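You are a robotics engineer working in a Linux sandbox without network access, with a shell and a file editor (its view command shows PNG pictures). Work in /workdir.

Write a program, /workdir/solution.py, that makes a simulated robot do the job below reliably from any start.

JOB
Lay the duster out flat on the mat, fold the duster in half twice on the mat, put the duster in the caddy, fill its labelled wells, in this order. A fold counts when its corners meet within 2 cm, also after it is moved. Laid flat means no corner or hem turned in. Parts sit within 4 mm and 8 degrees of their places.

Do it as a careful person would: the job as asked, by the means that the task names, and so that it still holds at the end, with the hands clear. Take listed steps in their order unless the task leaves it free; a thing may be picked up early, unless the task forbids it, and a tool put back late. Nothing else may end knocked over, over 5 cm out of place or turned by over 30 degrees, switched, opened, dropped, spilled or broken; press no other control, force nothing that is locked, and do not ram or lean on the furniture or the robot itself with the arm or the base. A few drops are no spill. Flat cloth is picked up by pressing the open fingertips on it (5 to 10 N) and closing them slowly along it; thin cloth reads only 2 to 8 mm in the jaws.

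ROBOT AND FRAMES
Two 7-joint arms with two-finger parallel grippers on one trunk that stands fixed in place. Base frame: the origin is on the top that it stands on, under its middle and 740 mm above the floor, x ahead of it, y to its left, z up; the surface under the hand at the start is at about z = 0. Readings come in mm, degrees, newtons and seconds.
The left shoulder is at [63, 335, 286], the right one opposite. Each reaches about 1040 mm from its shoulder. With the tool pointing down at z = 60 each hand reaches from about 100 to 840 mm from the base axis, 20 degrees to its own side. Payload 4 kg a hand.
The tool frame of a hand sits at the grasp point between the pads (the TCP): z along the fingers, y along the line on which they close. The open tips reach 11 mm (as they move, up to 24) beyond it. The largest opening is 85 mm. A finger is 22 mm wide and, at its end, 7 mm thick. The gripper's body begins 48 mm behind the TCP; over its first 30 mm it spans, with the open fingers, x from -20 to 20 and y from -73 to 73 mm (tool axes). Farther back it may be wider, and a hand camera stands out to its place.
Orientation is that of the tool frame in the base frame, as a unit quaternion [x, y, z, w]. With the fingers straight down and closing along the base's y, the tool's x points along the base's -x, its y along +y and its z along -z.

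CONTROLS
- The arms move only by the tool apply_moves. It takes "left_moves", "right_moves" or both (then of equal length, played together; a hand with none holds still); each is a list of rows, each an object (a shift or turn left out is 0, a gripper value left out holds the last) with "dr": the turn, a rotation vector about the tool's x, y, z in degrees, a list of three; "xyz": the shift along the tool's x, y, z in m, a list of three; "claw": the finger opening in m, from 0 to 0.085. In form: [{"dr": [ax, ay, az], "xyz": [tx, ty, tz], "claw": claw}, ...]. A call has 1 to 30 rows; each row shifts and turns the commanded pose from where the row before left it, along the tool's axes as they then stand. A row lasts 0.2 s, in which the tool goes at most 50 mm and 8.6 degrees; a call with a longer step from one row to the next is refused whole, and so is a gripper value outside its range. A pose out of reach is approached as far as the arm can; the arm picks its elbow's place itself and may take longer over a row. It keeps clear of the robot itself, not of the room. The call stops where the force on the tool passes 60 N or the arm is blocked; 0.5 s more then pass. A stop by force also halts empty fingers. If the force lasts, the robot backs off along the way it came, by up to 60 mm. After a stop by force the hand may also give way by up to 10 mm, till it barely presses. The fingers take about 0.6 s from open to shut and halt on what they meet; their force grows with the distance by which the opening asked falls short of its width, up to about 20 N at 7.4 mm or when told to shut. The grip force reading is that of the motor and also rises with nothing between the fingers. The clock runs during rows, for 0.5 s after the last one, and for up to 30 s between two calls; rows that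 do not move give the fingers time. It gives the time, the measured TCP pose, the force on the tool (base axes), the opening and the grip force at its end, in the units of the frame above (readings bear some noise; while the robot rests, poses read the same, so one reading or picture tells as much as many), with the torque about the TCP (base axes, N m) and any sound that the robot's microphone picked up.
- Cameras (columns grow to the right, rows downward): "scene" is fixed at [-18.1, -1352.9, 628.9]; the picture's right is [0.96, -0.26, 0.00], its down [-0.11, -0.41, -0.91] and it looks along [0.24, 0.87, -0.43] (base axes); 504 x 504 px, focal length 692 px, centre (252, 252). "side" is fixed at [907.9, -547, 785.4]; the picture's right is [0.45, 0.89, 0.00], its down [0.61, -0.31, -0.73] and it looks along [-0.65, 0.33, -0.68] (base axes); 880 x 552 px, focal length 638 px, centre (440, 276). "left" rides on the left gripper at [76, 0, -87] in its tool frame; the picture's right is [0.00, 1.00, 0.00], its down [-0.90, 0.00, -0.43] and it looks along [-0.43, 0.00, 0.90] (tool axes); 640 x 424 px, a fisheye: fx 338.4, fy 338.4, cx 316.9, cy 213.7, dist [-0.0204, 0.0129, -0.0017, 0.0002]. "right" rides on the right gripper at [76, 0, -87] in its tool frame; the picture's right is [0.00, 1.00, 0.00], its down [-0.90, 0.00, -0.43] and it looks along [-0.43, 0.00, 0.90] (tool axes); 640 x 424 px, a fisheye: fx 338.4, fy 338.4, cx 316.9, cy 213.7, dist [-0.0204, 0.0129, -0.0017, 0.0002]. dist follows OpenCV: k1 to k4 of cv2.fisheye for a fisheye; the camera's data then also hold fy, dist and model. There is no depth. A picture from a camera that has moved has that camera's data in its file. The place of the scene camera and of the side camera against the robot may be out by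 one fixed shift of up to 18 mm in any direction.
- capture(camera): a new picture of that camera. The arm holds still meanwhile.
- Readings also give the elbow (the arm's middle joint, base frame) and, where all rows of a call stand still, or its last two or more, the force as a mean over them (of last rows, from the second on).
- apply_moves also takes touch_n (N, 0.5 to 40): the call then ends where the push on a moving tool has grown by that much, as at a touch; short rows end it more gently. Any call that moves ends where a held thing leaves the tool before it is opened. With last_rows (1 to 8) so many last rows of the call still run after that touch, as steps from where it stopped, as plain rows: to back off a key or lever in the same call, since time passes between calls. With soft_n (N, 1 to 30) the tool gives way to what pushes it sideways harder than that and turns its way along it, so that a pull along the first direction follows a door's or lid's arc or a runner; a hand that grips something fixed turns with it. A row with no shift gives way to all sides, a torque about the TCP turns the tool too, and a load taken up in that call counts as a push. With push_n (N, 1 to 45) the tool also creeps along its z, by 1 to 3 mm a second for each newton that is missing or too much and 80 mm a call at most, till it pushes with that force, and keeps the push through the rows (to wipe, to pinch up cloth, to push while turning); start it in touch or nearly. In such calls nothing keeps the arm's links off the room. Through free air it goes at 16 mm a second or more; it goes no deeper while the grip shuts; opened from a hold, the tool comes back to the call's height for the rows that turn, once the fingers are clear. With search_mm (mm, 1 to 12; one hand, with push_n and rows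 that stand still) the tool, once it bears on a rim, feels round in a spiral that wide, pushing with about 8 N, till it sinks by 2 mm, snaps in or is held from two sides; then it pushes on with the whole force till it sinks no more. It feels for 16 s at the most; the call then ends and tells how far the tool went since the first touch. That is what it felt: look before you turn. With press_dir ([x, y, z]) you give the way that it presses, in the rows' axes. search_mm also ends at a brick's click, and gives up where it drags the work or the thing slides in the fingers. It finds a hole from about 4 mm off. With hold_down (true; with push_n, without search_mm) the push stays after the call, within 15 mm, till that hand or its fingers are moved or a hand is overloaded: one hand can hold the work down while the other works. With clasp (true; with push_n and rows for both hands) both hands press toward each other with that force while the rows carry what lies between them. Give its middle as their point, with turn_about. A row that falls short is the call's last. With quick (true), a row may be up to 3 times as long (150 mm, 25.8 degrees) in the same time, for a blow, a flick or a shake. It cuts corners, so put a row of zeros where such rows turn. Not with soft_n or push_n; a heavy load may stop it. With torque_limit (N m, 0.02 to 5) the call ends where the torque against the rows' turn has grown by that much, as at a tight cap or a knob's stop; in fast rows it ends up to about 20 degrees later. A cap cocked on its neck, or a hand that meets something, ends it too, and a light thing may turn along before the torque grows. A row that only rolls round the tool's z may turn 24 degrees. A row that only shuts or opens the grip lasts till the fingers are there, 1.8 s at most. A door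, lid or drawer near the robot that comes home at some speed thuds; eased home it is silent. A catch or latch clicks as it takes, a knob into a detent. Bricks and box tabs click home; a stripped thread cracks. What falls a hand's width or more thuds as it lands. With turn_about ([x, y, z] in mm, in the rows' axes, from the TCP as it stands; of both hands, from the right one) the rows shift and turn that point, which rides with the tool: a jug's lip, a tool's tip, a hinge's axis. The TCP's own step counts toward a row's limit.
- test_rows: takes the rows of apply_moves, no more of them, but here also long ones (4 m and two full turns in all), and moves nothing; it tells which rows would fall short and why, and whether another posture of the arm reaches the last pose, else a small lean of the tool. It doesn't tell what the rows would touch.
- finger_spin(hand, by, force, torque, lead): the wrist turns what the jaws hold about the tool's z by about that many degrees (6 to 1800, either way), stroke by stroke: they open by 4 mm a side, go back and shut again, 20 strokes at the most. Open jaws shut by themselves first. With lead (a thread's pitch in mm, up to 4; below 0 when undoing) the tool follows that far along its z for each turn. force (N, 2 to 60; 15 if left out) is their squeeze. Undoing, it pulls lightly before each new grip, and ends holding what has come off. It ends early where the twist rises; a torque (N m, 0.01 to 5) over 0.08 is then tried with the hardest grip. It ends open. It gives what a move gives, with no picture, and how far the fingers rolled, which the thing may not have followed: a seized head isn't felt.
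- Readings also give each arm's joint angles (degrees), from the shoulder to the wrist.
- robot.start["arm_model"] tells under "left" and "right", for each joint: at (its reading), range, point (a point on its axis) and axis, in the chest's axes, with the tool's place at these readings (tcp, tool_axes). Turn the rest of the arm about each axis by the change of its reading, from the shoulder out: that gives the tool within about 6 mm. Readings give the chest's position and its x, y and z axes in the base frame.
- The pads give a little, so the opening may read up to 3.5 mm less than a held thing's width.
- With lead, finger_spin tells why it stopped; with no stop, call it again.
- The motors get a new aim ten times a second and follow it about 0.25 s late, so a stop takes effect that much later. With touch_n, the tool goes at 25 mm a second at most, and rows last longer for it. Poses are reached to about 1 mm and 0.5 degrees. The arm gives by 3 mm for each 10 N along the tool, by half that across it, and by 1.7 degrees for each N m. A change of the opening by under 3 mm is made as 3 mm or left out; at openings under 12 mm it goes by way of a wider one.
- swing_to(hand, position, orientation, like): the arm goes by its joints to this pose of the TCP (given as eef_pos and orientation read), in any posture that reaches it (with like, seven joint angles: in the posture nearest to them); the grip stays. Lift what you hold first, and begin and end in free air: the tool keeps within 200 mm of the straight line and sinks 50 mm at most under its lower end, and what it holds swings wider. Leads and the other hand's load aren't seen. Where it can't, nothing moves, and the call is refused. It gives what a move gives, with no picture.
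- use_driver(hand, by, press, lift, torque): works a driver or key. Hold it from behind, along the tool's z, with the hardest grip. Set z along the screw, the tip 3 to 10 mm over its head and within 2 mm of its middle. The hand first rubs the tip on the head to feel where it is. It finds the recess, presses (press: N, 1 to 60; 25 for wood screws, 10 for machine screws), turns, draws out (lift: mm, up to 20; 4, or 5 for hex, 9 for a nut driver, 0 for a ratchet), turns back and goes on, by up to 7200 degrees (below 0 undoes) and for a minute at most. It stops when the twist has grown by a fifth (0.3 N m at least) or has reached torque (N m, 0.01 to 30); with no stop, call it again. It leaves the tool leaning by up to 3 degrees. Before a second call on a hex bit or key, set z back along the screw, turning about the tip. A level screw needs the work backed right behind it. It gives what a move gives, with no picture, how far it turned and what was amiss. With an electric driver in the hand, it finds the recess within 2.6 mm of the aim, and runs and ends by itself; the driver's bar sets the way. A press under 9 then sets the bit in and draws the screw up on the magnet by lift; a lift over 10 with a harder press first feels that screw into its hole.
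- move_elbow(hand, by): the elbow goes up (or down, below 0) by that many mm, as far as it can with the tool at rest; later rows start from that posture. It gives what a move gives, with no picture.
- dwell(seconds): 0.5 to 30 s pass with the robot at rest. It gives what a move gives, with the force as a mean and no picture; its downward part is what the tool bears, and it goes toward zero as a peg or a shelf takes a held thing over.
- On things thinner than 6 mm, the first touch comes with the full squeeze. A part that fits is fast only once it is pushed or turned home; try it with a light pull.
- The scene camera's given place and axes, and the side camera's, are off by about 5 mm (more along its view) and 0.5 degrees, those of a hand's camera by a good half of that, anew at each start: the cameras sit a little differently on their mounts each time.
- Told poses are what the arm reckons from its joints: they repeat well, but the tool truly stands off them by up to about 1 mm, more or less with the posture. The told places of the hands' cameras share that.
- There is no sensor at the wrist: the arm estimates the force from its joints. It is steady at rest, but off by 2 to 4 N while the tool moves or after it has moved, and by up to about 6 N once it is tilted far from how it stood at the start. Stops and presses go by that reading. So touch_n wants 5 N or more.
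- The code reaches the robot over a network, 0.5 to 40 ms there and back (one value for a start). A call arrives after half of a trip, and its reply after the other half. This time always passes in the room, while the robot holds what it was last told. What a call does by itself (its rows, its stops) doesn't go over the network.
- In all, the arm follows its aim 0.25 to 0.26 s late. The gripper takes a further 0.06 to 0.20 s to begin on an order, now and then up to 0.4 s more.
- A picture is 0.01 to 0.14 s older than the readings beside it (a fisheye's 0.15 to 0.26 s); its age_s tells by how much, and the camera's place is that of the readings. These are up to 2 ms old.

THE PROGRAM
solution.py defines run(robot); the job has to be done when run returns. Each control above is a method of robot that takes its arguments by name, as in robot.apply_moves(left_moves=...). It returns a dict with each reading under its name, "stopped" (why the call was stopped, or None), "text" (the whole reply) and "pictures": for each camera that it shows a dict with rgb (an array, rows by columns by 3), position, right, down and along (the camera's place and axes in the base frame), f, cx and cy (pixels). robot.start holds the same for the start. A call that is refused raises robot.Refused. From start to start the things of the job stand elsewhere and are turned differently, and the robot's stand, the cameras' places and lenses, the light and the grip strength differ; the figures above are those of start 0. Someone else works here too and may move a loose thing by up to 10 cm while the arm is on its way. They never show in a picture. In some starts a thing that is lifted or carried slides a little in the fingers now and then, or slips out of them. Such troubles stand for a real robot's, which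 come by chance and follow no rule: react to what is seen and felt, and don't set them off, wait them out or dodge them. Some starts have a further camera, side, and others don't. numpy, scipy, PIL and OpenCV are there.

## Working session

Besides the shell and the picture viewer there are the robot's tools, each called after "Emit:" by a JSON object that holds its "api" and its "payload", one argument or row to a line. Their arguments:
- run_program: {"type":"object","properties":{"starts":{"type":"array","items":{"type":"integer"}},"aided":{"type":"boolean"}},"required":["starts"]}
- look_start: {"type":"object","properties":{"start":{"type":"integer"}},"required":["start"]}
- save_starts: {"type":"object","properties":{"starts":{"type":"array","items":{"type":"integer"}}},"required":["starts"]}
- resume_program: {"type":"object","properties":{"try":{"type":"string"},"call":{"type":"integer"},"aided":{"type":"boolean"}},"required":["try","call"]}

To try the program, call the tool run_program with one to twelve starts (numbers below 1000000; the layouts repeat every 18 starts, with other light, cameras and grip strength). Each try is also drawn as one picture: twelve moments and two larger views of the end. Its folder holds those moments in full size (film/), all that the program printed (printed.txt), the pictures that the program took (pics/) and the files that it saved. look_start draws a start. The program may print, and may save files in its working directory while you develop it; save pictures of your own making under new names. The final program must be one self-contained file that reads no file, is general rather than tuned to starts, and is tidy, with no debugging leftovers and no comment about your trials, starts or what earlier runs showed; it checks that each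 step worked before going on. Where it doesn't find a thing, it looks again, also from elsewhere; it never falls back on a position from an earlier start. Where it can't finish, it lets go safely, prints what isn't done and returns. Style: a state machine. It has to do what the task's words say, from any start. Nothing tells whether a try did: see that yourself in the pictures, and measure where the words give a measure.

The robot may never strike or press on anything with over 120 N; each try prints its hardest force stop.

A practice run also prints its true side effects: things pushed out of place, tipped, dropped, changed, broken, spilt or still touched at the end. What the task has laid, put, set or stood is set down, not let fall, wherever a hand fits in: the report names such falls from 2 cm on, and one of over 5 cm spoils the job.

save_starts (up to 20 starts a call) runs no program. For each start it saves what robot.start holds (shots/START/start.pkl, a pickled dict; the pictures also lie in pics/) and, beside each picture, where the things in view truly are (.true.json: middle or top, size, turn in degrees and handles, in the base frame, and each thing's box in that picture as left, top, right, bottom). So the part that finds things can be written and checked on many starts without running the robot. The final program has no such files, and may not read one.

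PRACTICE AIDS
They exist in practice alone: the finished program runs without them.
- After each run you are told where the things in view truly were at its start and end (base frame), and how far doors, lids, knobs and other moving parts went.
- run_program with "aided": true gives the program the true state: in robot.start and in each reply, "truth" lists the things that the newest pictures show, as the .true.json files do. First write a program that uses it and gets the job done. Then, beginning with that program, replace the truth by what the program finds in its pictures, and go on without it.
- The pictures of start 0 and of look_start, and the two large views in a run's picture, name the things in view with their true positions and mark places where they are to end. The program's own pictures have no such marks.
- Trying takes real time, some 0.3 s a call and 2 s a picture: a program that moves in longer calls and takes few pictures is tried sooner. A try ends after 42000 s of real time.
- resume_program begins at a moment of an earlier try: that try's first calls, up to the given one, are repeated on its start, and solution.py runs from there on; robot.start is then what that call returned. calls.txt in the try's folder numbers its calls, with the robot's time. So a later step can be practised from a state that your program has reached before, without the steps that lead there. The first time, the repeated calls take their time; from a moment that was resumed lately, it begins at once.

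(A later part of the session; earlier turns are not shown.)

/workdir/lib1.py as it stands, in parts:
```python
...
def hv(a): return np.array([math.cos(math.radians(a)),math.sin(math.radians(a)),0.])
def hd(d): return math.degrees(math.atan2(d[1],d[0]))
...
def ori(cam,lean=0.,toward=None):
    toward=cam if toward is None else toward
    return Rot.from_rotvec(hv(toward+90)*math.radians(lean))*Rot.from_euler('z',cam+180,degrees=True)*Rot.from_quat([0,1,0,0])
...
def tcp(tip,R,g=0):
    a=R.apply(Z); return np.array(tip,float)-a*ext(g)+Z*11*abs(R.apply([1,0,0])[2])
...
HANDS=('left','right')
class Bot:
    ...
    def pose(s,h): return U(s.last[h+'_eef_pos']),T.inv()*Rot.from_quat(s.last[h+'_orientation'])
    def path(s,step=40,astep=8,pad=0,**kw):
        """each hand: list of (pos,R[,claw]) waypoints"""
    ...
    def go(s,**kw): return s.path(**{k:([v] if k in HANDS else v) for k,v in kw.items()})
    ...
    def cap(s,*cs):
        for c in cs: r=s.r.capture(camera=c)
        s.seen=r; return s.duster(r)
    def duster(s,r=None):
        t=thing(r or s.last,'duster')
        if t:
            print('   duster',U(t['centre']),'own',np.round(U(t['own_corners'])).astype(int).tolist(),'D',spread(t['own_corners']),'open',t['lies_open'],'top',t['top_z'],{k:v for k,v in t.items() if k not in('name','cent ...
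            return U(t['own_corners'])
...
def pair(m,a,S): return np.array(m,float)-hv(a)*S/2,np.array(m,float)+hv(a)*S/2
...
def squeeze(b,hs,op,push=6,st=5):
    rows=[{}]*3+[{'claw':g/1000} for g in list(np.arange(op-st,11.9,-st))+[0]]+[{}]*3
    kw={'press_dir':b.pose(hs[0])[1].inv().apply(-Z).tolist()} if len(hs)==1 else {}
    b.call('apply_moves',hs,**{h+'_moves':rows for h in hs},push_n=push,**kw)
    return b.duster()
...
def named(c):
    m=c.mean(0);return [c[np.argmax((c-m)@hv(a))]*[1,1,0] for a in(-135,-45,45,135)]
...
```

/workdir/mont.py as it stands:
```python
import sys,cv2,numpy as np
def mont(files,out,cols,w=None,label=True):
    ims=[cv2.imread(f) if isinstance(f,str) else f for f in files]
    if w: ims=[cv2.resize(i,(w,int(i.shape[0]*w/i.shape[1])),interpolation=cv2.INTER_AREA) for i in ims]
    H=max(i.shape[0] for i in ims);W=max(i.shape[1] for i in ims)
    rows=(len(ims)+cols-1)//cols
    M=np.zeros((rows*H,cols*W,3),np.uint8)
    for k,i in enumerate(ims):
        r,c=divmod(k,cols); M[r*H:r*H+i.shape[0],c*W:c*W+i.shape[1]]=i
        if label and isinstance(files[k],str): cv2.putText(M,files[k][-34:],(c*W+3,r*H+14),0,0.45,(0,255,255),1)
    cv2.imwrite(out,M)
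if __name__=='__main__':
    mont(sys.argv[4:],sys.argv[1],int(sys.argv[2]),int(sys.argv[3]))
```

View /workdir/v/a.png

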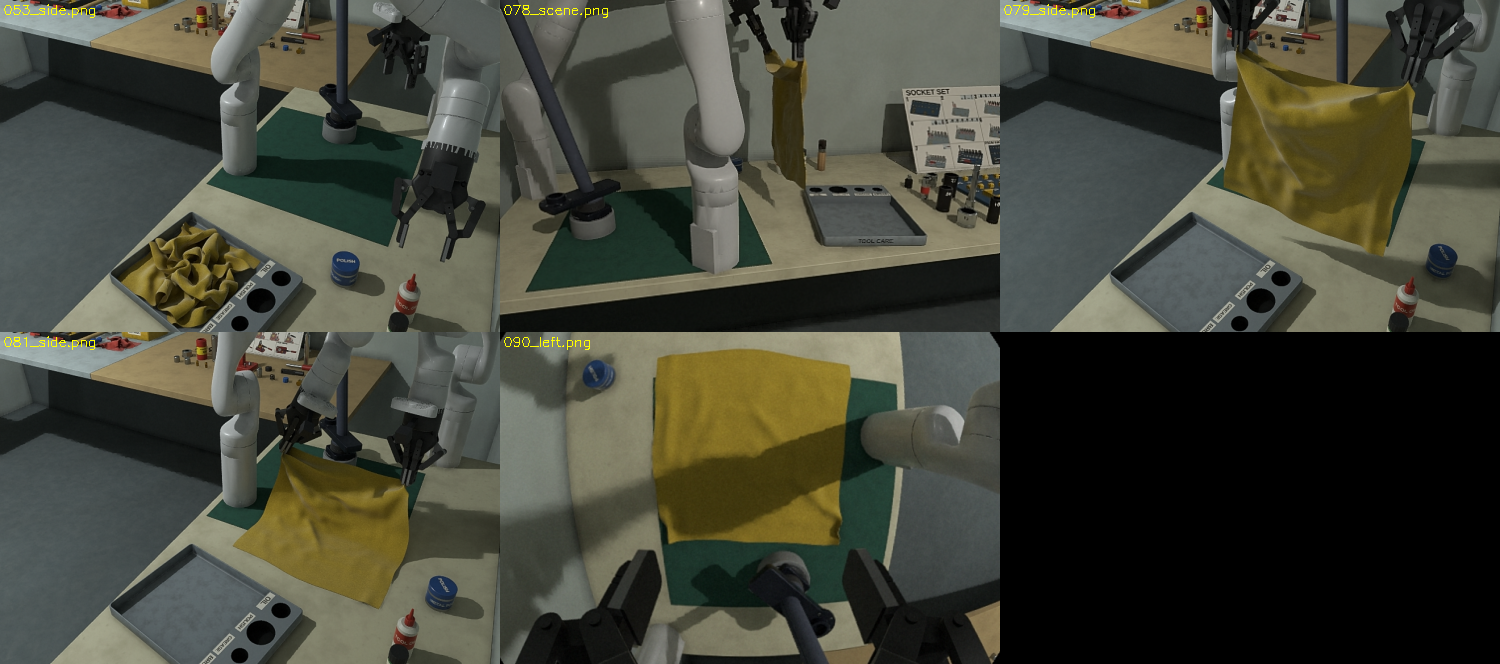

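```bash
cd /workdir; ls; cut -c1-220 lib1.py
```

```text
brief.sh
crop.py
e1.py
e10.py
e11.py
e12.py
e13.py
e14.py
e15.py
e16.py
e17.py
e18.py
e19.py
e2.py
e20.py
e21.py
e22.py
e23.py
e24.py
e25.py
e26.py
e27.py
e28.py
e29.py
e3.py
e30.py
e31.py
e32.py
e33.py
e34.py
e35.py
e36.py
e37.py
e38.py
e39.py
e4.py
e40.py
e41.py
e42.py
e43.py
e44.py
e45.py
e46.py
e47.py
e48.py
e49.py
e5.py
e6.py
e7.py
e8.py
e9.py
k1.py
k2.py
kin.py
last.sh
lg.sh
lib0.py
lib1.py
log.txt
mont.py
orth.py
pics
runs
shots
solution.py
start0
summ.py
v
vis.py
import math, time, pickle
import numpy as np, cv2
from scipy.spatial.transform import Rotation as Rot
_log=open('log.txt','w')
_print=print
def print(*a): _print(*a,file=_log,flush=True)
np.set_printoptions(precision=1,suppress=True,linewidth=200)
T=Rot.from_euler('z',-45,degrees=True); O=np.array([110.,-103,0])
def B(p): return O+T.apply(np.array(p,float))
def U(p): return T.inv().apply(np.array(p,float)-O)
def hv(a): return np.array([math.cos(math.radians(a)),math.sin(math.radians(a)),0.])
def hd(d): return math.degrees(math.atan2(d[1],d[0]))
Z=np.array([0,0,1.])
def ori(cam,lean=0.,toward=None):
    toward=cam if toward is None else toward
    return Rot.from_rotvec(hv(toward+90)*math.radians(lean))*Rot.from_euler('z',cam+180,degrees=True)*Rot.from_quat([0,1,0,0])
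def ext(g): return 11+math.sqrt(57.5**2-(g/2-5.5)**2)-44
def tcp(tip,R,g=0):
    a=R.apply(Z); return np.array(tip,float)-a*ext(g)+Z*11*abs(R.apply([1,0,0])[2])
class Kin:
    def __init__(s,m,chest):
        s.at=np.array(m['at']);s.rng=np.array(m['range']);s.pt=U(np.array(m['point'])+chest)
        s.ax=T.inv().apply(np.array(m['axis']));s.ax/=np.linalg.norm(s.ax,axis=1)[:,None]
        s.tcp=U(np.array(m['tcp'])+chest); s.R=(T.inv()*Rot.from_matrix(np.array(m['tool_axes']).T)).as_matrix()
        s.sg=np.sign(s.ax[0][2])
    def fk(s,q):
        R=np.eye(3);t=np.zeros(3);P=[];A=[]
        for i in range(7):
            p=R@s.pt[i]+t;a=R@s.ax[i];P.append(p);A.append(a)
            Ri=cv2.Rodrigues(a*math.radians(q[i]-s.at[i]))[0]
            R=Ri@R;t=Ri@(t-p)+p
        return R@s.tcp+t,R@s.R,np.array(P),np.array(A)
    def ik(s,p,R,q0,rest=0):
        q=np.array(q0,float);R=R.as_matrix()
        for it in range(60):
            t,Rt,P,A=s.fk(q)
            e=np.r_[p-t,300*cv2.Rodrigues(R@Rt.T)[0].ravel()]
            J=np.vstack([np.cross(A,t-P).T,300*A.T])
            Ji=J.T@np.linalg.inv(J@J.T+100*np.eye(6))
            d=Ji@e
            z=np.zeros(7); z[2]=-math.radians(q[2]-rest)*.5
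            d+=z-Ji@(J@z)
            d*=min(1,.4/np.abs(d).max())
            q=np.clip(q+np.degrees(d),s.rng[:,0],s.rng[:,1])
            if np.abs(d).max()<1e-3:break
        return q,np.linalg.norm(e)
    def solve(s,p,R,rest=0):
        h=hd(p-R.apply([0,0,310])-s.pt[0]); j7=(h-hd(R.apply([1,0,0]))+180)%360-180
        return s.ik(p,R,[s.sg*(h-45),20,0,100,0,60,-s.sg*j7],rest)
HANDS=('left','right')
class Bot:
    def __init__(s,robot):
        s.r=robot; s.last=robot.start
        m=robot.start.get('arm_model') or pickle.loads(MODEL)
        s.K={h:Kin(m[h],np.array(robot.start['chest position'])) for h in HANDS}
    def pose(s,h): return U(s.last[h+'_eef_pos']),T.inv()*Rot.from_quat(s.last[h+'_orientation'])
    def path(s,step=40,astep=8,pad=0,**kw):
        """each hand: list of (pos,R[,claw]) waypoints"""
        W={h:kw.pop(h) for h in HANDS if h in kw}
        cur={h:s.pose(h) for h in W}; rows={h:[] for h in W}
        for k in range(len(next(iter(W.values())))):
            n=1;tg={}
            for h in W:
                w=W[h][k];p0,R0=cur[h]
                p=p0 if w[0] is None else np.array(w[0],float);R=R0 if w[1] is None else w[1]
                tg[h]=p,R,(w[2] if len(w)>2 else None)
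                n=max(n,math.ceil(np.linalg.norm(p-p0)/step),math.ceil(np.degrees((R0.inv()*R).magnitude())/astep))
            for h,(p,R,c) in tg.items():
                p0,R0=cur[h];rv=(R0.inv()*R).as_rotvec()
                for i in range(n):
                    r={'xyz':((R0*Rot.from_rotvec(rv*i/n)).inv().apply((p-p0)/n)/1000).tolist(),'dr':np.degrees(rv/n).tolist()}
                    if c is not None:r['claw']=c/1000
                    rows[h].append(r)
                cur[h]=p,R
        for h in W: rows[h]+=[{}]*pad
        for i in range(0,len(rows[h]),30):
            s.call('apply_moves',W,**{h+'_moves':v[i:i+30] for h,v in rows.items()},**kw)
            if s.last['stopped']: break
        return s.last
    def go(s,**kw): return s.path(**{k:([v] if k in HANDS else v) for k,v in kw.items()})
    def call(s,name,hs,**kw):
        t=time.time(); s.last=getattr(s.r,name)(**kw); s.show(hs,time.time()-t); return s.last
    def swing(s,h,p,R,rest=0):
        p=np.array(p,float);q,e=s.K[h].solve(p,R,rest)
        print('swing',h,q,round(e,1))
        return s.call('swing_to',[h],hand=h,position=B(p).tolist(),orientation=(T*R).as_quat().tolist(),like=q.tolist())
    def show(s,hs,dt=0):
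        L=s.last
        for h in hs:
            print(f"t={L['clock']:.1f} rt={dt:.0f} {h[0]} {U(L[h+'_eef_pos'])} F={L[h+'_wrist_force']} gap={L[h+'_finger_gap']} g={L[h+'_grip_force']} J={np.round(L[h+'_joint angles']).astype(int)} elb={np.round(U(L[h+'_
    def cap(s,*cs):
        for c in cs: r=s.r.capture(camera=c)
        s.seen=r; return s.duster(r)
    def duster(s,r=None):
        t=thing(r or s.last,'duster')
        if t:
            print('   duster',U(t['centre']),'own',np.round(U(t['own_corners'])).astype(int).tolist(),'D',spread(t['own_corners']),'open',t['lies_open'],'top',t['top_z'],{k:v for k,v in t.items() if k not in('name','cent
            return U(t['own_corners'])
    def pinch(s,h,p,R,op=30,zs=4,push=7,steps=6,hover=45):
        s.go(**{h:(tcp(np.r_[p[:2],zs+hover],R,op),R,op)})
        s.go(**{h:(tcp(np.r_[p[:2],zs+4],R,op),R,op)})
        s.call('apply_moves',[h],**{h+'_moves':[{}]*3+[{'claw':op*(1-(i+1)/steps)/1000} for i in range(steps)]+[{}]*2},push_n=push,press_dir=R.inv().apply(-Z).tolist())
        s.duster()
def thing(r,name):
    for t in r.get('truth') or []:
        if name in t['name'] and 'centre' in t: return t
MODEL=b'\x80\x04\x95\xad\x06\x00\x00\x00\x00\x00\x00}\x94(\x8c\x04left\x94}\x94(\x8c\x02at\x94]\x94(G@G\xe7\xae\x14z\xe1HG@CC\xd7\n=p\xa4G@\x02Q\xeb\x85\x1e\xb8RG@N\xc0\x00\x00\x00\x00\x00G\xbf\xf6\xe1G\xae\x14z\xe1G@T\x
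def pair(m,a,S): return np.array(m,float)-hv(a)*S/2,np.array(m,float)+hv(a)*S/2
def slide(b,push,n,**hs):
    rows={}
    for h,d in hs.items():
        R=b.pose(h)[1]; rows[h+'_moves']=[{}]*3+[{'xyz':(R.inv().apply(np.array(d,float))/n/1000).tolist()}]*n
    kw={}
    if len(hs)==1: kw['press_dir']=R.inv().apply(-Z).tolist()
    b.call('apply_moves',list(hs),push_n=push,**rows,**kw); b.duster()
def top(b):
    b.go(right=([330,60,250],ori(45,10)))
    b.go(left=([60,60,380],ori(0,-12),85))
    b.cap('left')
def loc(b,h,d): return (b.pose(h)[1].inv().apply(np.array(d,float))/1000).tolist()
def tipgrip(b,h,c,out,R,op=30,inset=27,push=6,zs=2,steps=5,follow=1.):
    """corner c, outward heading; the inner finger stays put"""
    p=np.r_[c[:2],0]-hv(out)*(inset-op/2)
    b.path(**{h:[(tcp(p+Z*(zs+45),R,op),R,op),(tcp(p+Z*(zs+4),R,op),R,op)]})
    d=loc(b,h,-hv(out)*op/2/steps*follow)
    b.call('apply_moves',[h],**{h+'_moves':[{}]*3+[{'claw':op*(1-(i+1)/steps)/1000,'xyz':d} for i in range(steps)]+[{}]*2},push_n=push,press_dir=R.inv().apply(-Z).tolist())
    b.duster()
def laydown(b,A,S,mid,fin):
    pass
def edgegrip(b,h,c,out,R,op=30,inset=27,push=6,zs=2,follow=1.):
    p=np.r_[c[:2],0]-hv(out)*(inset-op/2)
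    b.path(**{h:[(tcp(p+Z*(zs+45),R,op),R,op),(tcp(p+Z*(zs+4),R,op),R,op)]})
    gs=list(np.arange(op-6,12.5,-6));rows=[{}]*3;g0=op
    for g in gs+[0]:
        if g==0: rows+=[{'claw':0.,'xyz':loc(b,h,-hv(out)*g0/2*follow)}]
        else: rows+=[{'claw':g/1000,'xyz':loc(b,h,-hv(out)*(g0-g)/2*follow)}]
        g0=g
    b.call('apply_moves',[h],**{h+'_moves':rows+[{}]*3},push_n=push,press_dir=R.inv().apply(-Z).tolist())
    b.duster()
def pinch2(b,h,p,R,op=30,push=7,zs=4,d=None,st=5):
    p=np.r_[p[:2],0]
    b.path(**{h:[(tcp(p+Z*(zs+45),R,op),R,op),(tcp(p+Z*(zs+4),R,op),R,op)]})
    rows=[{}]*3;g0=op
    for g in list(np.arange(op-st,11.9,-st))+[0]:
        rows+=[{'claw':g/1000}]
        if d is not None: rows[-1]['xyz']=loc(b,h,d*(g0-g)/2)
        g0=g
    b.call('apply_moves',[h],**{h+'_moves':rows+[{}]*4},push_n=push,press_dir=R.inv().apply(-Z).tolist())
    b.duster()
def squeeze(b,hs,op,push=6,st=5):
    rows=[{}]*3+[{'claw':g/1000} for g in list(np.arange(op-st,11.9,-st))+[0]]+[{}]*3
    kw={'press_dir':b.pose(hs[0])[1].inv().apply(-Z).tolist()} if len(hs)==1 else {}
    b.call('apply_moves',hs,**{h+'_moves':rows for h in hs},push_n=push,**kw)
    return b.duster()
def WP(*ws,op=0,c=None): return [(tcp(w[:3],ori(*w[3:]),op),ori(*w[3:]),c) for w in ws]
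def squeeze2(b,ins,op,push=7,st=6,lead=4,end=0,follow=1.):
    """ins: hand -> inward unit vector; inner finger static"""
    hs=list(ins);rows={h:[{}]*3 for h in hs};g0=op
    for k,g in enumerate(list(np.arange(op-st,max(end+2,11.9),-st))+[end]):
        for h in hs: rows[h].append({'claw':g/1000,'xyz':loc(b,h,ins[h]*((g0-g)/2*follow+(lead if k==0 else 0)))})
        g0=g
    kw={'press_dir':b.pose(hs[0])[1].inv().apply(-Z).tolist()} if len(hs)==1 else {}
    b.call('apply_moves',hs,**{h+'_moves':rows[h]+[{}]*3 for h in hs},push_n=push,**kw)
    return b.duster()
def ori2(cam,lean,roll,out): return Rot.from_rotvec(hv(out+90)*math.radians(roll))*ori(cam,lean)

def spread(c):
    c=np.array(c,float);d=c[:,None]-c[None];return int(round(np.linalg.norm(d[...,:2],axis=-1).max())),int(round(np.linalg.norm(d,axis=-1).max()))
def gather(b,hs,op,mid=17,rise=3,push=6):
    rows=[{}]*3+[{'claw':g/1000} for g in np.linspace(op,mid,int((op-mid)/6)+1)[1:]]
    kw={'press_dir':b.pose(hs[0])[1].inv().apply(-Z).tolist()} if len(hs)==1 else {}
    b.call('apply_moves',hs,**{h+'_moves':rows for h in hs},push_n=push,**kw)
    b.go(**{h:(b.pose(h)[0]+Z*rise,None) for h in hs})
    b.go(**{h:(None,None,0) for h in hs},pad=2);b.duster()
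def named(c):
    m=c.mean(0);return [c[np.argmax((c-m)@hv(a))]*[1,1,0] for a in(-135,-45,45,135)]
def fold1(b,off,c):
    A,Bc,C,D=named(c)
    l0=(A+D)/2;r0=(Bc+C)/2;a=hd(r0-l0);m=(l0+r0)/2+hv(a+90)*off
    l0,r0=pair(m,a,262)
    R=ori(a)
    b.go(left=(l0+[20,20,170],R,36),right=(r0+Z*150,R,36))
    b.path(left=[(tcp(l0+Z*6,R,36),R)],right=[(tcp(r0+Z*6,R,36),R)])
    rows=[{}]*3+[{'claw':g/1000} for g in(31,26,21,16,12,0)]+[{}]*2
    b.call('apply_moves',HANDS,left_moves=rows,right_moves=rows,push_n=6);b.duster()
    def W(*ws):
        o={'left':[],'right':[]}
        for u,v,z in ws:
            l,r=pair([u,v,z],0,258);o['left'].append((tcp(l,R),R));o['right'].append((tcp(r,R),R))
        return o
    b.path(**W((m[0]+5,m[1],100),(m[0]+8,m[1],195)),step=25);b.duster()
    b.path(**W((m[0]+8,35,190),(m[0]+5,75,135),(m[0]-3,150,65),(m[0]-8,205,12)),step=20);b.duster()
    b.go(left=(None,None,40),right=(None,None,40),pad=1)
    b.go(left=(b.pose('left')[0]+[0,0,120],None,60),right=(b.pose('right')[0]+[0,0,120],None,60))
    return b.duster()
def fold2(b,u0,v0,op=54,S=128,mid=17,lean=0,push=6,zend=16,uend=205):
    def W(*ws,op=0,c=None):
        o={'left':[],'right':[]}
        for u,v,z,*l in ws:
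            Q=Rot.from_rotvec(hv(90)*math.radians(l[0] if l else 0));RL=Q*ori(90,10);RR=Q*ori(90)
            l,r=pair([u,v,z],-90,S);o['left'].append((tcp(l,RL,op),RL,c));o['right'].append((tcp(r,RR,op),RR,c))
        return o
    b.go(left=([u0-20,250,170],ori(90,10),op),right=([u0+90,60,170],ori(90),op))
    b.path(**W((u0,v0,60),(u0,v0,9),op=op))
    gather(b,HANDS,op,mid,push=push)
    b.path(**W((u0,v0,100),(u0-10,v0,200),(uend-280,v0+10,200)),step=25);b.duster()
    b.path(**W((uend-240,v0+10,180),(uend-190,v0,150),(uend-125,v0,105),(uend-55,v0,50,lean/2),(uend,v0,zend,lean)),step=20);b.duster()
    b.go(left=(None,None,45),right=(None,None,45),pad=1);b.duster()
    b.go(left=(b.pose('left')[0]+[0,14,0]-b.pose('left')[1].apply(Z*80),None,60),right=(b.pose('right')[0]-b.pose('right')[1].apply(Z*80),None,60))
    return b.duster()
def low(tip,R,g):
    """TCP such that the lower finger's lowest edge is at tip"""
    y=R.apply([0,1,0]);y=y if y[2]<0 else -y
    return np.array(tip,float)-R.apply(Z)*ext(g)-y*(g/2+7)
def lay2(b,u0,vl,vr,sg=-1,lean=30,uend=-10,zend=14,ll=10):
    def W(*ws):
        o={'left':[],'right':[]}
        for u,z,l in ws:
            Q=Rot.from_rotvec(hv(90)*math.radians(l*sg));RL=Q*ori(90,ll);RR=Q*ori(90)
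            o['left'].append((tcp([u,vl,z],RL),RL));o['right'].append((tcp([u,vr,z],RR),RR))
        return o
    b.path(**W((u0,100,0),(u0,195,0)),step=25);b.duster()
    b.cap('side')
    b.path(**W(*[(uend-sg*d,z,l) for d,z,l in[(245,190,0),(195,160,0),(125,110,lean/3),(55,52,lean*2/3),(0,zend,lean)]]),step=20);b.duster()
    b.go(left=(None,None,36),right=(None,None,36),pad=1);b.duster()
    b.go(left=(b.pose('left')[0]+[0,5,20]-b.pose('left')[1].apply(Z*60),None,60),right=(b.pose('right')[0]+Z*20-b.pose('right')[1].apply(Z*60),None,60))
    return b.duster()
def roll(b,h,deg,c=None):
    n=math.ceil(abs(deg)/23.5);r={'dr':[0,0,deg/n]}
    if c is not None:r['claw']=c/1000
    b.call('apply_moves',[h],**{h+'_moves':[r]*n})
def thread(b,ur,vs,dz=0):
    RL=ori(0,20,180)
    b.path(left=[(tcp([ur-25,vs,80],RL),RL),(tcp([ur-2,vs,7],RL,40),RL)],step=35)
    b.go(left=(None,None,0),pad=2);b.duster()
    RL=ori(0,32,180)
    b.go(left=(tcp([ur-30,vs-28,115],RL),RL),step=20);c=b.duster()
    k=c[:2].mean(0)*[1,1,0]
    R=ori(175,50,15)
    b.swing('right',[ur+100,vs-13,140],R)
    b.path(right=[([ur+40,vs-30,90],R,80),([ur-5,vs-43,55],R,80)],step=18);b.duster()
    b.go(right=(None,None,22),pad=1);b.duster()
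    R=ori(135,50,0)
    b.go(right=([ur+8,vs-103,35],R),left=(tcp([ur-32,vs-20,145],RL),RL),step=12);b.duster()
    b.go(right=(None,None,0),pad=2);c=b.duster()
    p,R=b.pose('right');print('# in jaws',R.inv().apply(c[:2]-p))
    b.cap('right')
def over(b,vs=190,du=38,dv=18,lean=45,S=125):
    b.path(right=[([275,vs-115,60],ori(130,50,0)),([335,vs-145,80],ori(130,50,0))],left=[([255,vs,130],ori(0,25,180)),([322,vs-15,95],ori(0,25,180))],step=20);c=b.duster()
    b.swing('left',*b.pose('left'),rest=40)
    F=c[2:,0].mean()+15;V=c[2:,1].mean()-4;FL=F+180
    b.path(right=[([FL+70,V+20,125],ori(160,40,0)),([FL,V+25,135],ori(165,30,0))],left=[([FL+65,V+140,140],ori(-55,15,180)),([FL,V+135,150],ori(-120,10,170))],step=20);b.duster()
    assert not b.last['stopped']
    b.path(right=[([FL-50,V+22,115],ori(125,0,180)),([F+70,V+dv,65],ori(90,25,175))],left=[([FL-50,V+138,122],ori(-155,5,100)),([F+70,V+dv+S-5,70],ori(-165,5,90))],step=20);c=b.duster()
    assert not b.last['stopped']
    b.cap('left','right')
    F=c[2:,0].mean();V=c[2:,1].mean()
    RR=ori(90,lean,172);RL=ori(-170,5,90)
    b.go(right=(tcp([F+du,V+dv,15],RR),RR),left=(tcp([F+32,V+dv+S,11],RL),RL),step=15);c=b.duster()
    p,R=b.pose('right');print('# in jaws',R.inv().apply(c[:2]-p))
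    b.cap('side')
    b.go(right=(None,None,14),left=(None,None,30),pad=1);b.duster()
    b.go(right=(b.pose('right')[0]+[-45,3,12],None),left=(b.pose('left')[0]+[0,10,60],None),step=15);b.duster()
    b.go(right=(b.pose('right')[0]+[20,0,110],ori(90)),left=(b.pose('left')[0]+[-40,0,120],None));b.duster()
    b.go(right=([330,60,250],ori(45,10)))
    b.go(left=([130,150,280],ori(-165,12,0),85))
    b.cap('left','side')
def page(b,F,V,dv,du=38,lean=45,pics=1):
    FL=F+180;v=V+dv
    b.path(right=WP((FL+105,v,80,90,45,0),(FL+60,v,112,90,18,0),(FL,v,125,90,15,180)),step=20);c=b.duster()
    if pics:b.cap('side','right')
    F=c[2:,0].mean();FL=F+180
    b.path(right=WP((FL-65,v,100,90,38,178),(FL-115,v,55,90,lean,175)),step=20);c=b.duster()
    if pics:b.cap('side','right')
    F=c[2:,0].mean();v=c[2:,1].mean()+dv
    b.path(right=WP((F+du,v,15,90,lean,175)),step=15);c=b.duster()
    if pics:b.cap('right')
    b.go(right=(None,None,20),pad=1);b.duster()
    b.go(right=(b.pose('right')[0]+[-40,3,18],None),step=15);b.duster()
    b.go(right=(b.pose('right')[0]+[20,0,110],ori(90)));b.duster()
    b.go(right=([140,90,280],ori(90,10,-90)))
    b.cap('right','side')
def oy(cam,lean,tw):
    return ori(90,lean,tw)*Rot.from_euler('z',90-cam,degrees=True)
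def page(b,F,V,dv,du=42,lean=45,pics=1,yaw=25):
    FL=F+180;v=V+dv
    def W(*ws): return [(tcp(w[:3],oy(*w[3:])),oy(*w[3:])) for w in ws]
    b.path(right=W((FL+105,v,80,90+yaw/2,45,0),(FL+60,v,112,90+yaw,18,0),(FL,v,125,90+yaw,15,180)),step=20);c=b.duster()
    if pics:b.cap('side','right')
    F=c[2:,0].mean();FL=F+180
    b.path(right=W((FL-65,v,100,90+yaw,38,178),(FL-115,v,55,90+yaw*.6,lean,175)),step=20);c=b.duster()
    if pics:b.cap('side','right')
    F=c[2:,0].mean();v=c[2:,1].mean()+dv
    b.path(right=W((F+du,v,15,90,lean,175)),step=15);c=b.duster()
    if pics:b.cap('right')
    b.go(right=(None,None,20),pad=1);b.duster()
    b.go(right=(b.pose('right')[0]+[-40,3,18],None),step=15);b.duster()
    b.go(right=(b.pose('right')[0]+[20,0,110],ori(90)));b.duster()
    b.go(right=([120,70,230],ori(90,10,-90)))
    b.cap('right','side')
def nosegrip(b,p,a,op=48,inset=32,lean=12,push=6):
    n=hv(a);R=ori(a+90,lean,a)
    q=np.r_[p[:2],0]-n*(inset-op/2)
    b.path(right=[(tcp(q+Z*70,R,op),R,op),(tcp(q+Z*14,R,op),R)])
    b.cap('right')
    squeeze2(b,{'right':-n},op,push=push,lead=0)
    b.cap('right')
def lowcarry(b,m,a,z=70):
    n=hv(a);e=hv(a+90);p=b.pose('right')[0]*[1,1,0]
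    def at(s,z,l=0,t=0): q=m+n*s+e*t; return (q[0],q[1],z,a+90,l,a)
    q=p+[45,-30,0]
    b.path(right=WP((q[0],q[1],50,75,15,-15),at(-190,z,20,60),at(-130,z+10,25,5)),step=20);b.duster()
    b.cap('right','side')
    b.path(right=WP(at(-40,z+5,25),at(30,55,25),at(72,22,25)),step=20);b.duster()
    b.cap('right','side')
    b.go(right=(None,None,25),pad=1);b.duster()
    b.go(right=(b.pose('right')[0]+n*15+Z*80,None,40))
    b.go(right=(m+Z*230-e*40,ori(a+90,10,a-90)))
    b.cap('right','side')
```

```bash
cd /workdir; for f in e3.py e49.py e40.py e47.py e48.py; do echo "=== $f"; cat $f; done; cat lg.sh; cat vis.py
```

```text
=== e3.py
ITEMS={'oil':(35,50),'polish':(52,32),'grease':(30,45),'brush':(26,45)}
def park(b):
    base=b.K['right'].pt[0]
    it={n:U(thing(b.r.start,n)['centre']) for n in ITEMS}
    order=sorted(it,key=lambda n:-np.linalg.norm((it[n]-base)[:2]))
    for k,n in enumerate(order):
        d,z=ITEMS[n];p=np.r_[it[n][:2],z];h=hd(p-base);R=ori(h,35)
        b.swing('right',p+Z*130,R)
        b.go(right=(None,None,d+22))
        b.go(right=(p,R))
        b.go(right=(None,None,0),pad=3)
        b.go(right=(p+Z*110,R))
        q=np.array([620-75*k,300,z]);R2=ori(180,35)
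        b.path(right=[((p+q)/2+Z*110,ori((h+180)/2,35)),(q+Z*110,R2)])
        b.go(right=(q+Z*.5,R2))
        b.go(right=(None,None,d+22),pad=2)
        b.go(right=(q+Z*130,R2))
    b.cap('side')
def run(robot):
    b=Bot(robot)
    c=b.duster(robot.start)
    p,R=b.pose('left')
    b.go(left=([150,200,300],R))
    b.swing('left',[-50,150,250],ori(-45))
    park(b)
    m=c.mean(0)
    e=(c[0]-c[3])*[1,1,0];e/=np.linalg.norm(e);n=np.cross(Z,e)
    pl=c[3]+e*28+n*16; pr=c[0]+(n-e)*23
    RL=ori(hd(n),-25); RR=ori(hd(n)-45,12)
    b.swing('right',pr+Z*200,RR)
    b.cap('right')
    b.pinch('right',pr,RR,hover=70)
    b.cap('right')
    b.swing('left',pl+[-80,30,200],RL)
    b.cap('left')
    b.pinch('left',pl,RL,hover=70)
    b.cap('left')
    b.go(left=(pl+Z*100,None),right=(pr+Z*100,None),step=25)
    b.cap('left','right','side')
=== e49.py
def run(robot):
    b=Bot(robot)
    c=b.duster(robot.start)
    t=[t for t in robot.start['truth'] if t['name']=='caddy' and 'top' in t][0]
    m=U(t['top']);a=(t['yaw']+45+45)%90-45
    n=hv(a);e=hv(a+90)
    def tr(p): return np.array([(p-m)@n,(p-m)@e])
    p=np.array([360,175,32.]);R=ori(58,35)
    b.swing('right',p+Z*130,R);b.go(right=(None,None,78))
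    b.go(right=(p,R));b.go(right=(None,None,0),pad=3)
    q=np.array([320,340,32.]);R2=ori(70,35)
    b.path(right=[(p+Z*60,R),(q+Z*60,R2),(q,R2)][:1]);R2=ori(-20,35)
    b.path(right=[(p+Z*60+[-80,0,0],R2),([250,340,92],R2),([250,340,32],R2)]);b.go(right=(None,None,78),pad=2)
    b.path(right=[([250,300,200],R2)])
    pl=m+n*(-112+17)+e*(tr(c[3])[1]-15); pr=m+n*(tr(c[0])[0]+18)+e*(-112+27)
    RL=ori(a,-22); RR=ori(a-30,10,a)
    b.swing('right',pr+Z*200,RR)
    b.pinch('right',pr,RR,op=24,hover=60)
    b.swing('left',pl+[-80,30,200],RL)
    b.pinch('left',pl,RL,op=26,hover=60)
    assert b.last['right_finger_gap']>.8
    b.go(left=(pl+Z*100,None),right=(pr+Z*100,None),step=25)
    def W(*ws):
        o={'left':[],'right':[]}
        for m,S,RL,RR in ws:
            l,r=pair(m,-90,S);o['left'].append((l,RL));o['right'].append((r,RR))
        return o
    b.path(**W(([370,-60,230],220,ori(0,-22),ori(-30,10,0)),([345,20,360],270,ori(0,-26),ori(-10,0)),([325,75,420],295,ori(-10,28,175),ori(10,5,90))),step=30,pad=5);b.duster()
    b.cap('scene','side')
    b.path(**W(([325,75,365],295,ori(-10,26,175),ori(10,5,90)),([270,75,320],295,ori(-10,22,175),ori(15,12,100)),([90,70,170],295,ori(-15,10,180),ori(25,25,100))),step=25);b.duster()
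    b.cap('side')
    RL=ori(-20,5,90);RR=ori(20,20,150)
    b.go(left=(tcp([-62,197,12],RL),RL),right=(tcp([-62,-98,12],RR),RR),step=20);b.duster()
    b.go(left=(None,None,35),right=(None,None,35),pad=1)
    b.go(left=(b.pose('left')[0]+[10,10,120],None,60),right=(b.pose('right')[0]+[10,-5,120],None,60))
    b.go(right=([100,0,300],ori(45,10)))
    top(b)
=== e40.py
def run(robot):
    b=Bot(robot)
    c=b.duster(robot.start)
    if c is None: c=b.cap('side')
    A,Bc,C,D=named(c)
    l0=(A+D)/2;r0=(Bc+C)/2;a=hd(r0-l0);e=hv(a)
    l0=l0+e*28;r0=r0-e*28;S=np.linalg.norm(r0-l0);m=(l0+r0)/2
    R=ori(a)
    b.go(left=(l0+[20,20,170],R,36),right=(r0+Z*150,R,36))
    b.path(left=[(tcp(l0+Z*6,R,36),R)],right=[(tcp(r0+Z*6,R,36),R)])
    squeeze(b,HANDS,36)
    R=ori(0)
    def W(*ws):
        o={'left':[],'right':[]}
        for u,v,z in ws:
            l,r=pair([u,v,z],0,S-2);o['left'].append((tcp(l,R),R));o['right'].append((tcp(r,R),R))
        return o
    b.path(**W((100,m[1],100),(105,m[1],195)),step=25,pad=4);b.duster()
    b.path(**W((105,35,190),(105,75,135),(105,150,65),(105,208,12)),step=20);b.duster()
    ur=105+S/2-1
    b.go(left=(None,None,36),right=(None,None,36),pad=1)
    b.path(left=[(b.pose('left')[0]+[0,0,90],None,40),([100,208,160],None)],right=[(b.pose('right')[0]+[0,0,90],None,40),([380,165,150],ori(20,20),80)]);b.duster()
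    roll(b,'left',-175)
    RL=ori(175,20)
    b.path(left=[(tcp([ur-25,208,80],RL),RL)],step=45)
    b.cap('left')
    b.path(left=[(tcp([ur-2,208,7],RL,40),RL)],step=25)
    b.cap('left')
    b.go(left=(None,None,0),pad=2);b.duster()
    b.go(left=(tcp([ur-35,178,110],RL),RL),step=20);b.duster()
    R=ori(160,50,0)
    b.swing('right',[390,165,140],R)
    b.cap('right','side','left')
=== e47.py
def run(robot):
    b=Bot(robot)
    ur,vs=250,208
    R=ori(145,50,5);RL=ori(0,32,180)
    b.go(right=([ur+7,vs-78,43],R),left=(tcp([ur-31,vs-25,125],RL),RL),step=12);b.duster()
    b.go(right=(None,None,0),pad=2);c=b.duster()
    p,R=b.pose('right');d=R.inv().apply(c[:2]-p);print('# in jaws',d)
    b.path(right=[([275,100,50],ori(110,50,0)),([335,72,60],ori(95,50,0))],left=[([255,185,110],ori(0,25,180)),([315,170,70],ori(0,25,180))],step=20);c=b.duster()
    b.go(left=(None,None,30),pad=1)
    b.path(left=[(b.pose('left')[0]+[-60,20,120],ori(0)),([-60,290,330],ori(0))]);c=b.duster()
    b.cap('right')
    page(b,c[2:,0].mean(),c[2:,1].mean(),abs(d.mean(0)[0]))
=== e48.py
def run(robot):
    b=Bot(robot)
    b.duster(robot.start)
    nosegrip(b,[198,140],-4)
    lowcarry(b,np.array([497,-100,0]),-11)
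sh last.sh "$1" 300 | grep -vE 'swing' | sed -E 's/rt=[0-9]+ //; s/elb.*\]//; s/g=[0-9.]+ //; s/duster \[[^]]*\] own //; s/ \{\}//' | uniq | cut -c1-140
import json,numpy as np,cv2,math
from lib0 import uv,touv,S2
def load(f):
    f=f.rsplit('.',1)[0]
    c=json.load(open(f+'.json'))
    for k in('position','right','down','along'): c[k]=np.array(c[k],float)
    c['rgb']=cv2.imread(f+'.png')[...,::-1].copy()
    return c
def project(c,P):
    d=np.asarray(P,float)-c['position']
    x,y,z=d@c['right'],d@c['down'],d@c['along']
    if c.get('model')=='fisheye':
        r=np.hypot(x,y)+1e-9; th=np.arctan2(r,z); k=c['dist']; t2=th*th
        s=th*(1+t2*(k[0]+t2*(k[1]+t2*(k[2]+t2*k[3]))))/r
        return np.stack([c['cx']+c['f']*x*s,c['cy']+c['fy']*y*s],-1)
    return np.stack([c['cx']+c['f']*x/z,c['cy']+c['f']*y/z],-1)
def ray(c,px):
    px=np.asarray(px,float)
    x=(px[...,0]-c['cx'])/c['f']; y=(px[...,1]-c['cy'])/c.get('fy',c['f'])
    if c.get('model')=='fisheye':
        rd=np.hypot(x,y)+1e-12; th=rd.copy(); k=c['dist']
        for _ in range(8):
            t2=th*th; th=rd/(1+t2*(k[0]+t2*(k[1]+t2*(k[2]+t2*k[3]))))
        x,y,z=x/rd*np.sin(th),y/rd*np.sin(th),np.cos(th)
    else: z=np.ones_like(x)
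    d=x[...,None]*c['right']+y[...,None]*c['down']+z[...,None]*c['along']
    return d/np.linalg.norm(d,axis=-1,keepdims=True)
def hit(c,px,z):
    d=ray(c,px); return c['position']+d*((z-c['position'][2])/d[...,2])[...,None]
def ortho(c,z=0,u0=-450,u1=850,v0=-300,v1=500,s=1.,grid=True):
    U,V=np.meshgrid(np.arange(u0,u1,1/s),np.arange(v1,v0,-1/s))
    P=np.stack([110+(U+V)*S2,-103+(V-U)*S2,np.full(U.shape,float(z))],-1)
    p=project(c,P).astype(np.float32)
    im=cv2.remap(c['rgb'][...,::-1].copy(),p[...,0],p[...,1],cv2.INTER_CUBIC)
    if grid:
        for u in range(-400,900,100):
            x=int((u-u0)*s); cv2.line(im,(x,0),(x,im.shape[0]),(120,120,0),1); cv2.putText(im,str(u),(x+2,12),0,.4,(0,255,255))
        for v in range(-300,600,100):
            y=int((v1-v)*s); cv2.line(im,(0,y),(im.shape[1],y),(120,120,0),1); cv2.putText(im,str(v),(2,y-2),0,.4,(0,255,255))
    return im
```

```bash
cd /workdir; tail -3 runs/059_start4/calls.txt; cat last.sh; cat > e50.py <<'EOF'
def run(robot):
    b=Bot(robot)
    c=b.duster(robot.start)
    A,Bc,C,D=named(c)
    l0=(A+D)/2;r0=(Bc+C)/2;a=hd(r0-l0);e=hv(a)
    l0=l0+e*28;r0=r0-e*28;S=np.linalg.norm(r0-l0);m=(l0+r0)/2
    R=ori(a)
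    b.go(left=(l0+[20,20,170],R,36),right=(r0+Z*150,R,36))
    b.path(left=[(tcp(l0+Z*6,R,36),R)],right=[(tcp(r0+Z*6,R,36),R)])
    squeeze(b,HANDS,36)
    R=ori(0)
    def W(*ws):
        o={'left':[],'right':[]}
        for u,v,z in ws:
            l,r=pair([u,v,z],0,S-2);o['left'].append((tcp(l,R),R));o['right'].append((tcp(r,R),R))
        return o
    b.path(**W((100,m[1],100),(105,m[1],195)),step=25,pad=4);b.duster()
    b.cap('side','scene')
    b.path(**W((105,15,195),(105,20,170),(105,60,150),(105,90,120),(105,150,65),(105,208,12)),step=20);b.duster()
    b.go(left=(None,None,36),right=(None,None,36),pad=1)
    b.path(left=[(b.pose('left')[0]+[0,0,90],None,40),([100,208,160],None)],right=[(b.pose('right')[0]+[0,0,90],None,40),([380,165,150],ori(20,20),80)]);b.duster()
    b.cap('side')
EOF
cat lib1.py e50.py > solution.py
```

```text
66 146.2 s apply_moves
67 148.3 s apply_moves
68 148.3 s capture
D=${1:-$(ls -d runs/* | tail -1)}; echo $D; cat $D/log.txt | tail -${2:-70} | cut -c1-190
python3 - $D <<'P'
import sys,glob,cv2,os,re
from mont import mont
D=sys.argv[1]
fs=[f for f in sorted(glob.glob(D+'/pics/*.png')) if '/000_' not in f][-12:]
ims=[]
for f in fs:
    im=cv2.imread(f);h,w=im.shape[:2]
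    if h==w: im=im[h//6:h//6+w*2//3]
    im=cv2.resize(im,(500,332),interpolation=cv2.INTER_AREA); cv2.putText(im,os.path.basename(f),(3,14),0,.45,(0,255,255)); ims.append(im)
if ims: mont(ims,'v/a.png',min(3,len(ims)))
P
```

Emit:
{"api": "resume_program", "payload": {
  "try": "059_start4",
  "call": 68,
  "aided": true
}}

```text
start 4: the program ran to its end; ended at 167 s after 10 calls; force stops 0; side effects: none; picture: runs/060_start4/film.png
truly, at the start (base frame, mm): duster middle [393.0, -526.0, 17.0], its own corners [[247.0, -512.0, 12.0], [364.0, -676.0, 5.0], [498.0, -587.0, 5.0], [402.0, -381.0, 5.0]], 34% lying open; mat top [110.0, -103.0, 2.0], turned 45.0 degrees; caddy top [391.0, -525.0, 4.0], turned 34.0 degrees; caddy middle [423.0, -503.0, 13.0], turned -56.0 degrees; tool oil dropper middle [174.0, -436.0, 54.0], turned -32.0 degrees; polish tin middle [396.0, -254.0, 23.0], turned 71.0 degrees; grease stick middle [266.0, -404.0, 40.0], turned 110.0 degrees; round brush middle [287.0, -322.0, 53.0], turned -50.0 degrees; deep twenty-four socket middle [585.0, -682.0, 33.0], turned -57.0 degrees; spark plug socket middle [641.0, -623.0, 32.0], turned -66.0 degrees; short thirty-two socket middle [524.0, -744.0, 19.0], turned 151.0 degrees; tall socket extension middle [639.0, -740.0, 63.0], turned -75.0 degrees; deep eighteen socket middle [576.0, -797.0, 33.0], turned 165.0 degrees; drive adaptor middle [705.0, -565.0, 20.0], turned -58.0 degrees; deep twenty-seven socket middle [699.0, -679.0, 33.0], turned -60.0 degrees; short twenty-four socket middle [756.0, -619.0, 19.0], turned 175.0 degrees
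truly, at the end (base frame, mm): duster middle [279.0, -85.0, 4.0], its own corners [[99.0, -10.0, 27.0], [338.0, -267.0, 3.0], [350.0, -268.0, 1.0], [101.0, -13.0, 14.0]], 52% lying open; mat top [110.0, -103.0, 2.0], turned 45.0 degrees; caddy top [391.0, -525.0, 4.0], turned 34.0 degrees; caddy middle [423.0, -503.0, 13.0], turned -56.0 degrees; tool oil dropper middle [606.0, -178.0, 54.0], turned 145.0 degrees; polish tin middle [528.0, -39.0, 23.0], turned -12.0 degrees; grease stick middle [652.0, -227.0, 40.0], turned -96.0 degrees; round brush middle [708.0, -276.0, 53.0], turned 85.0 degrees; drive adaptor middle [705.0, -565.0, 20.0], turned -58.0 degrees; spark plug socket middle [641.0, -623.0, 32.0], turned -66.0 degrees
```

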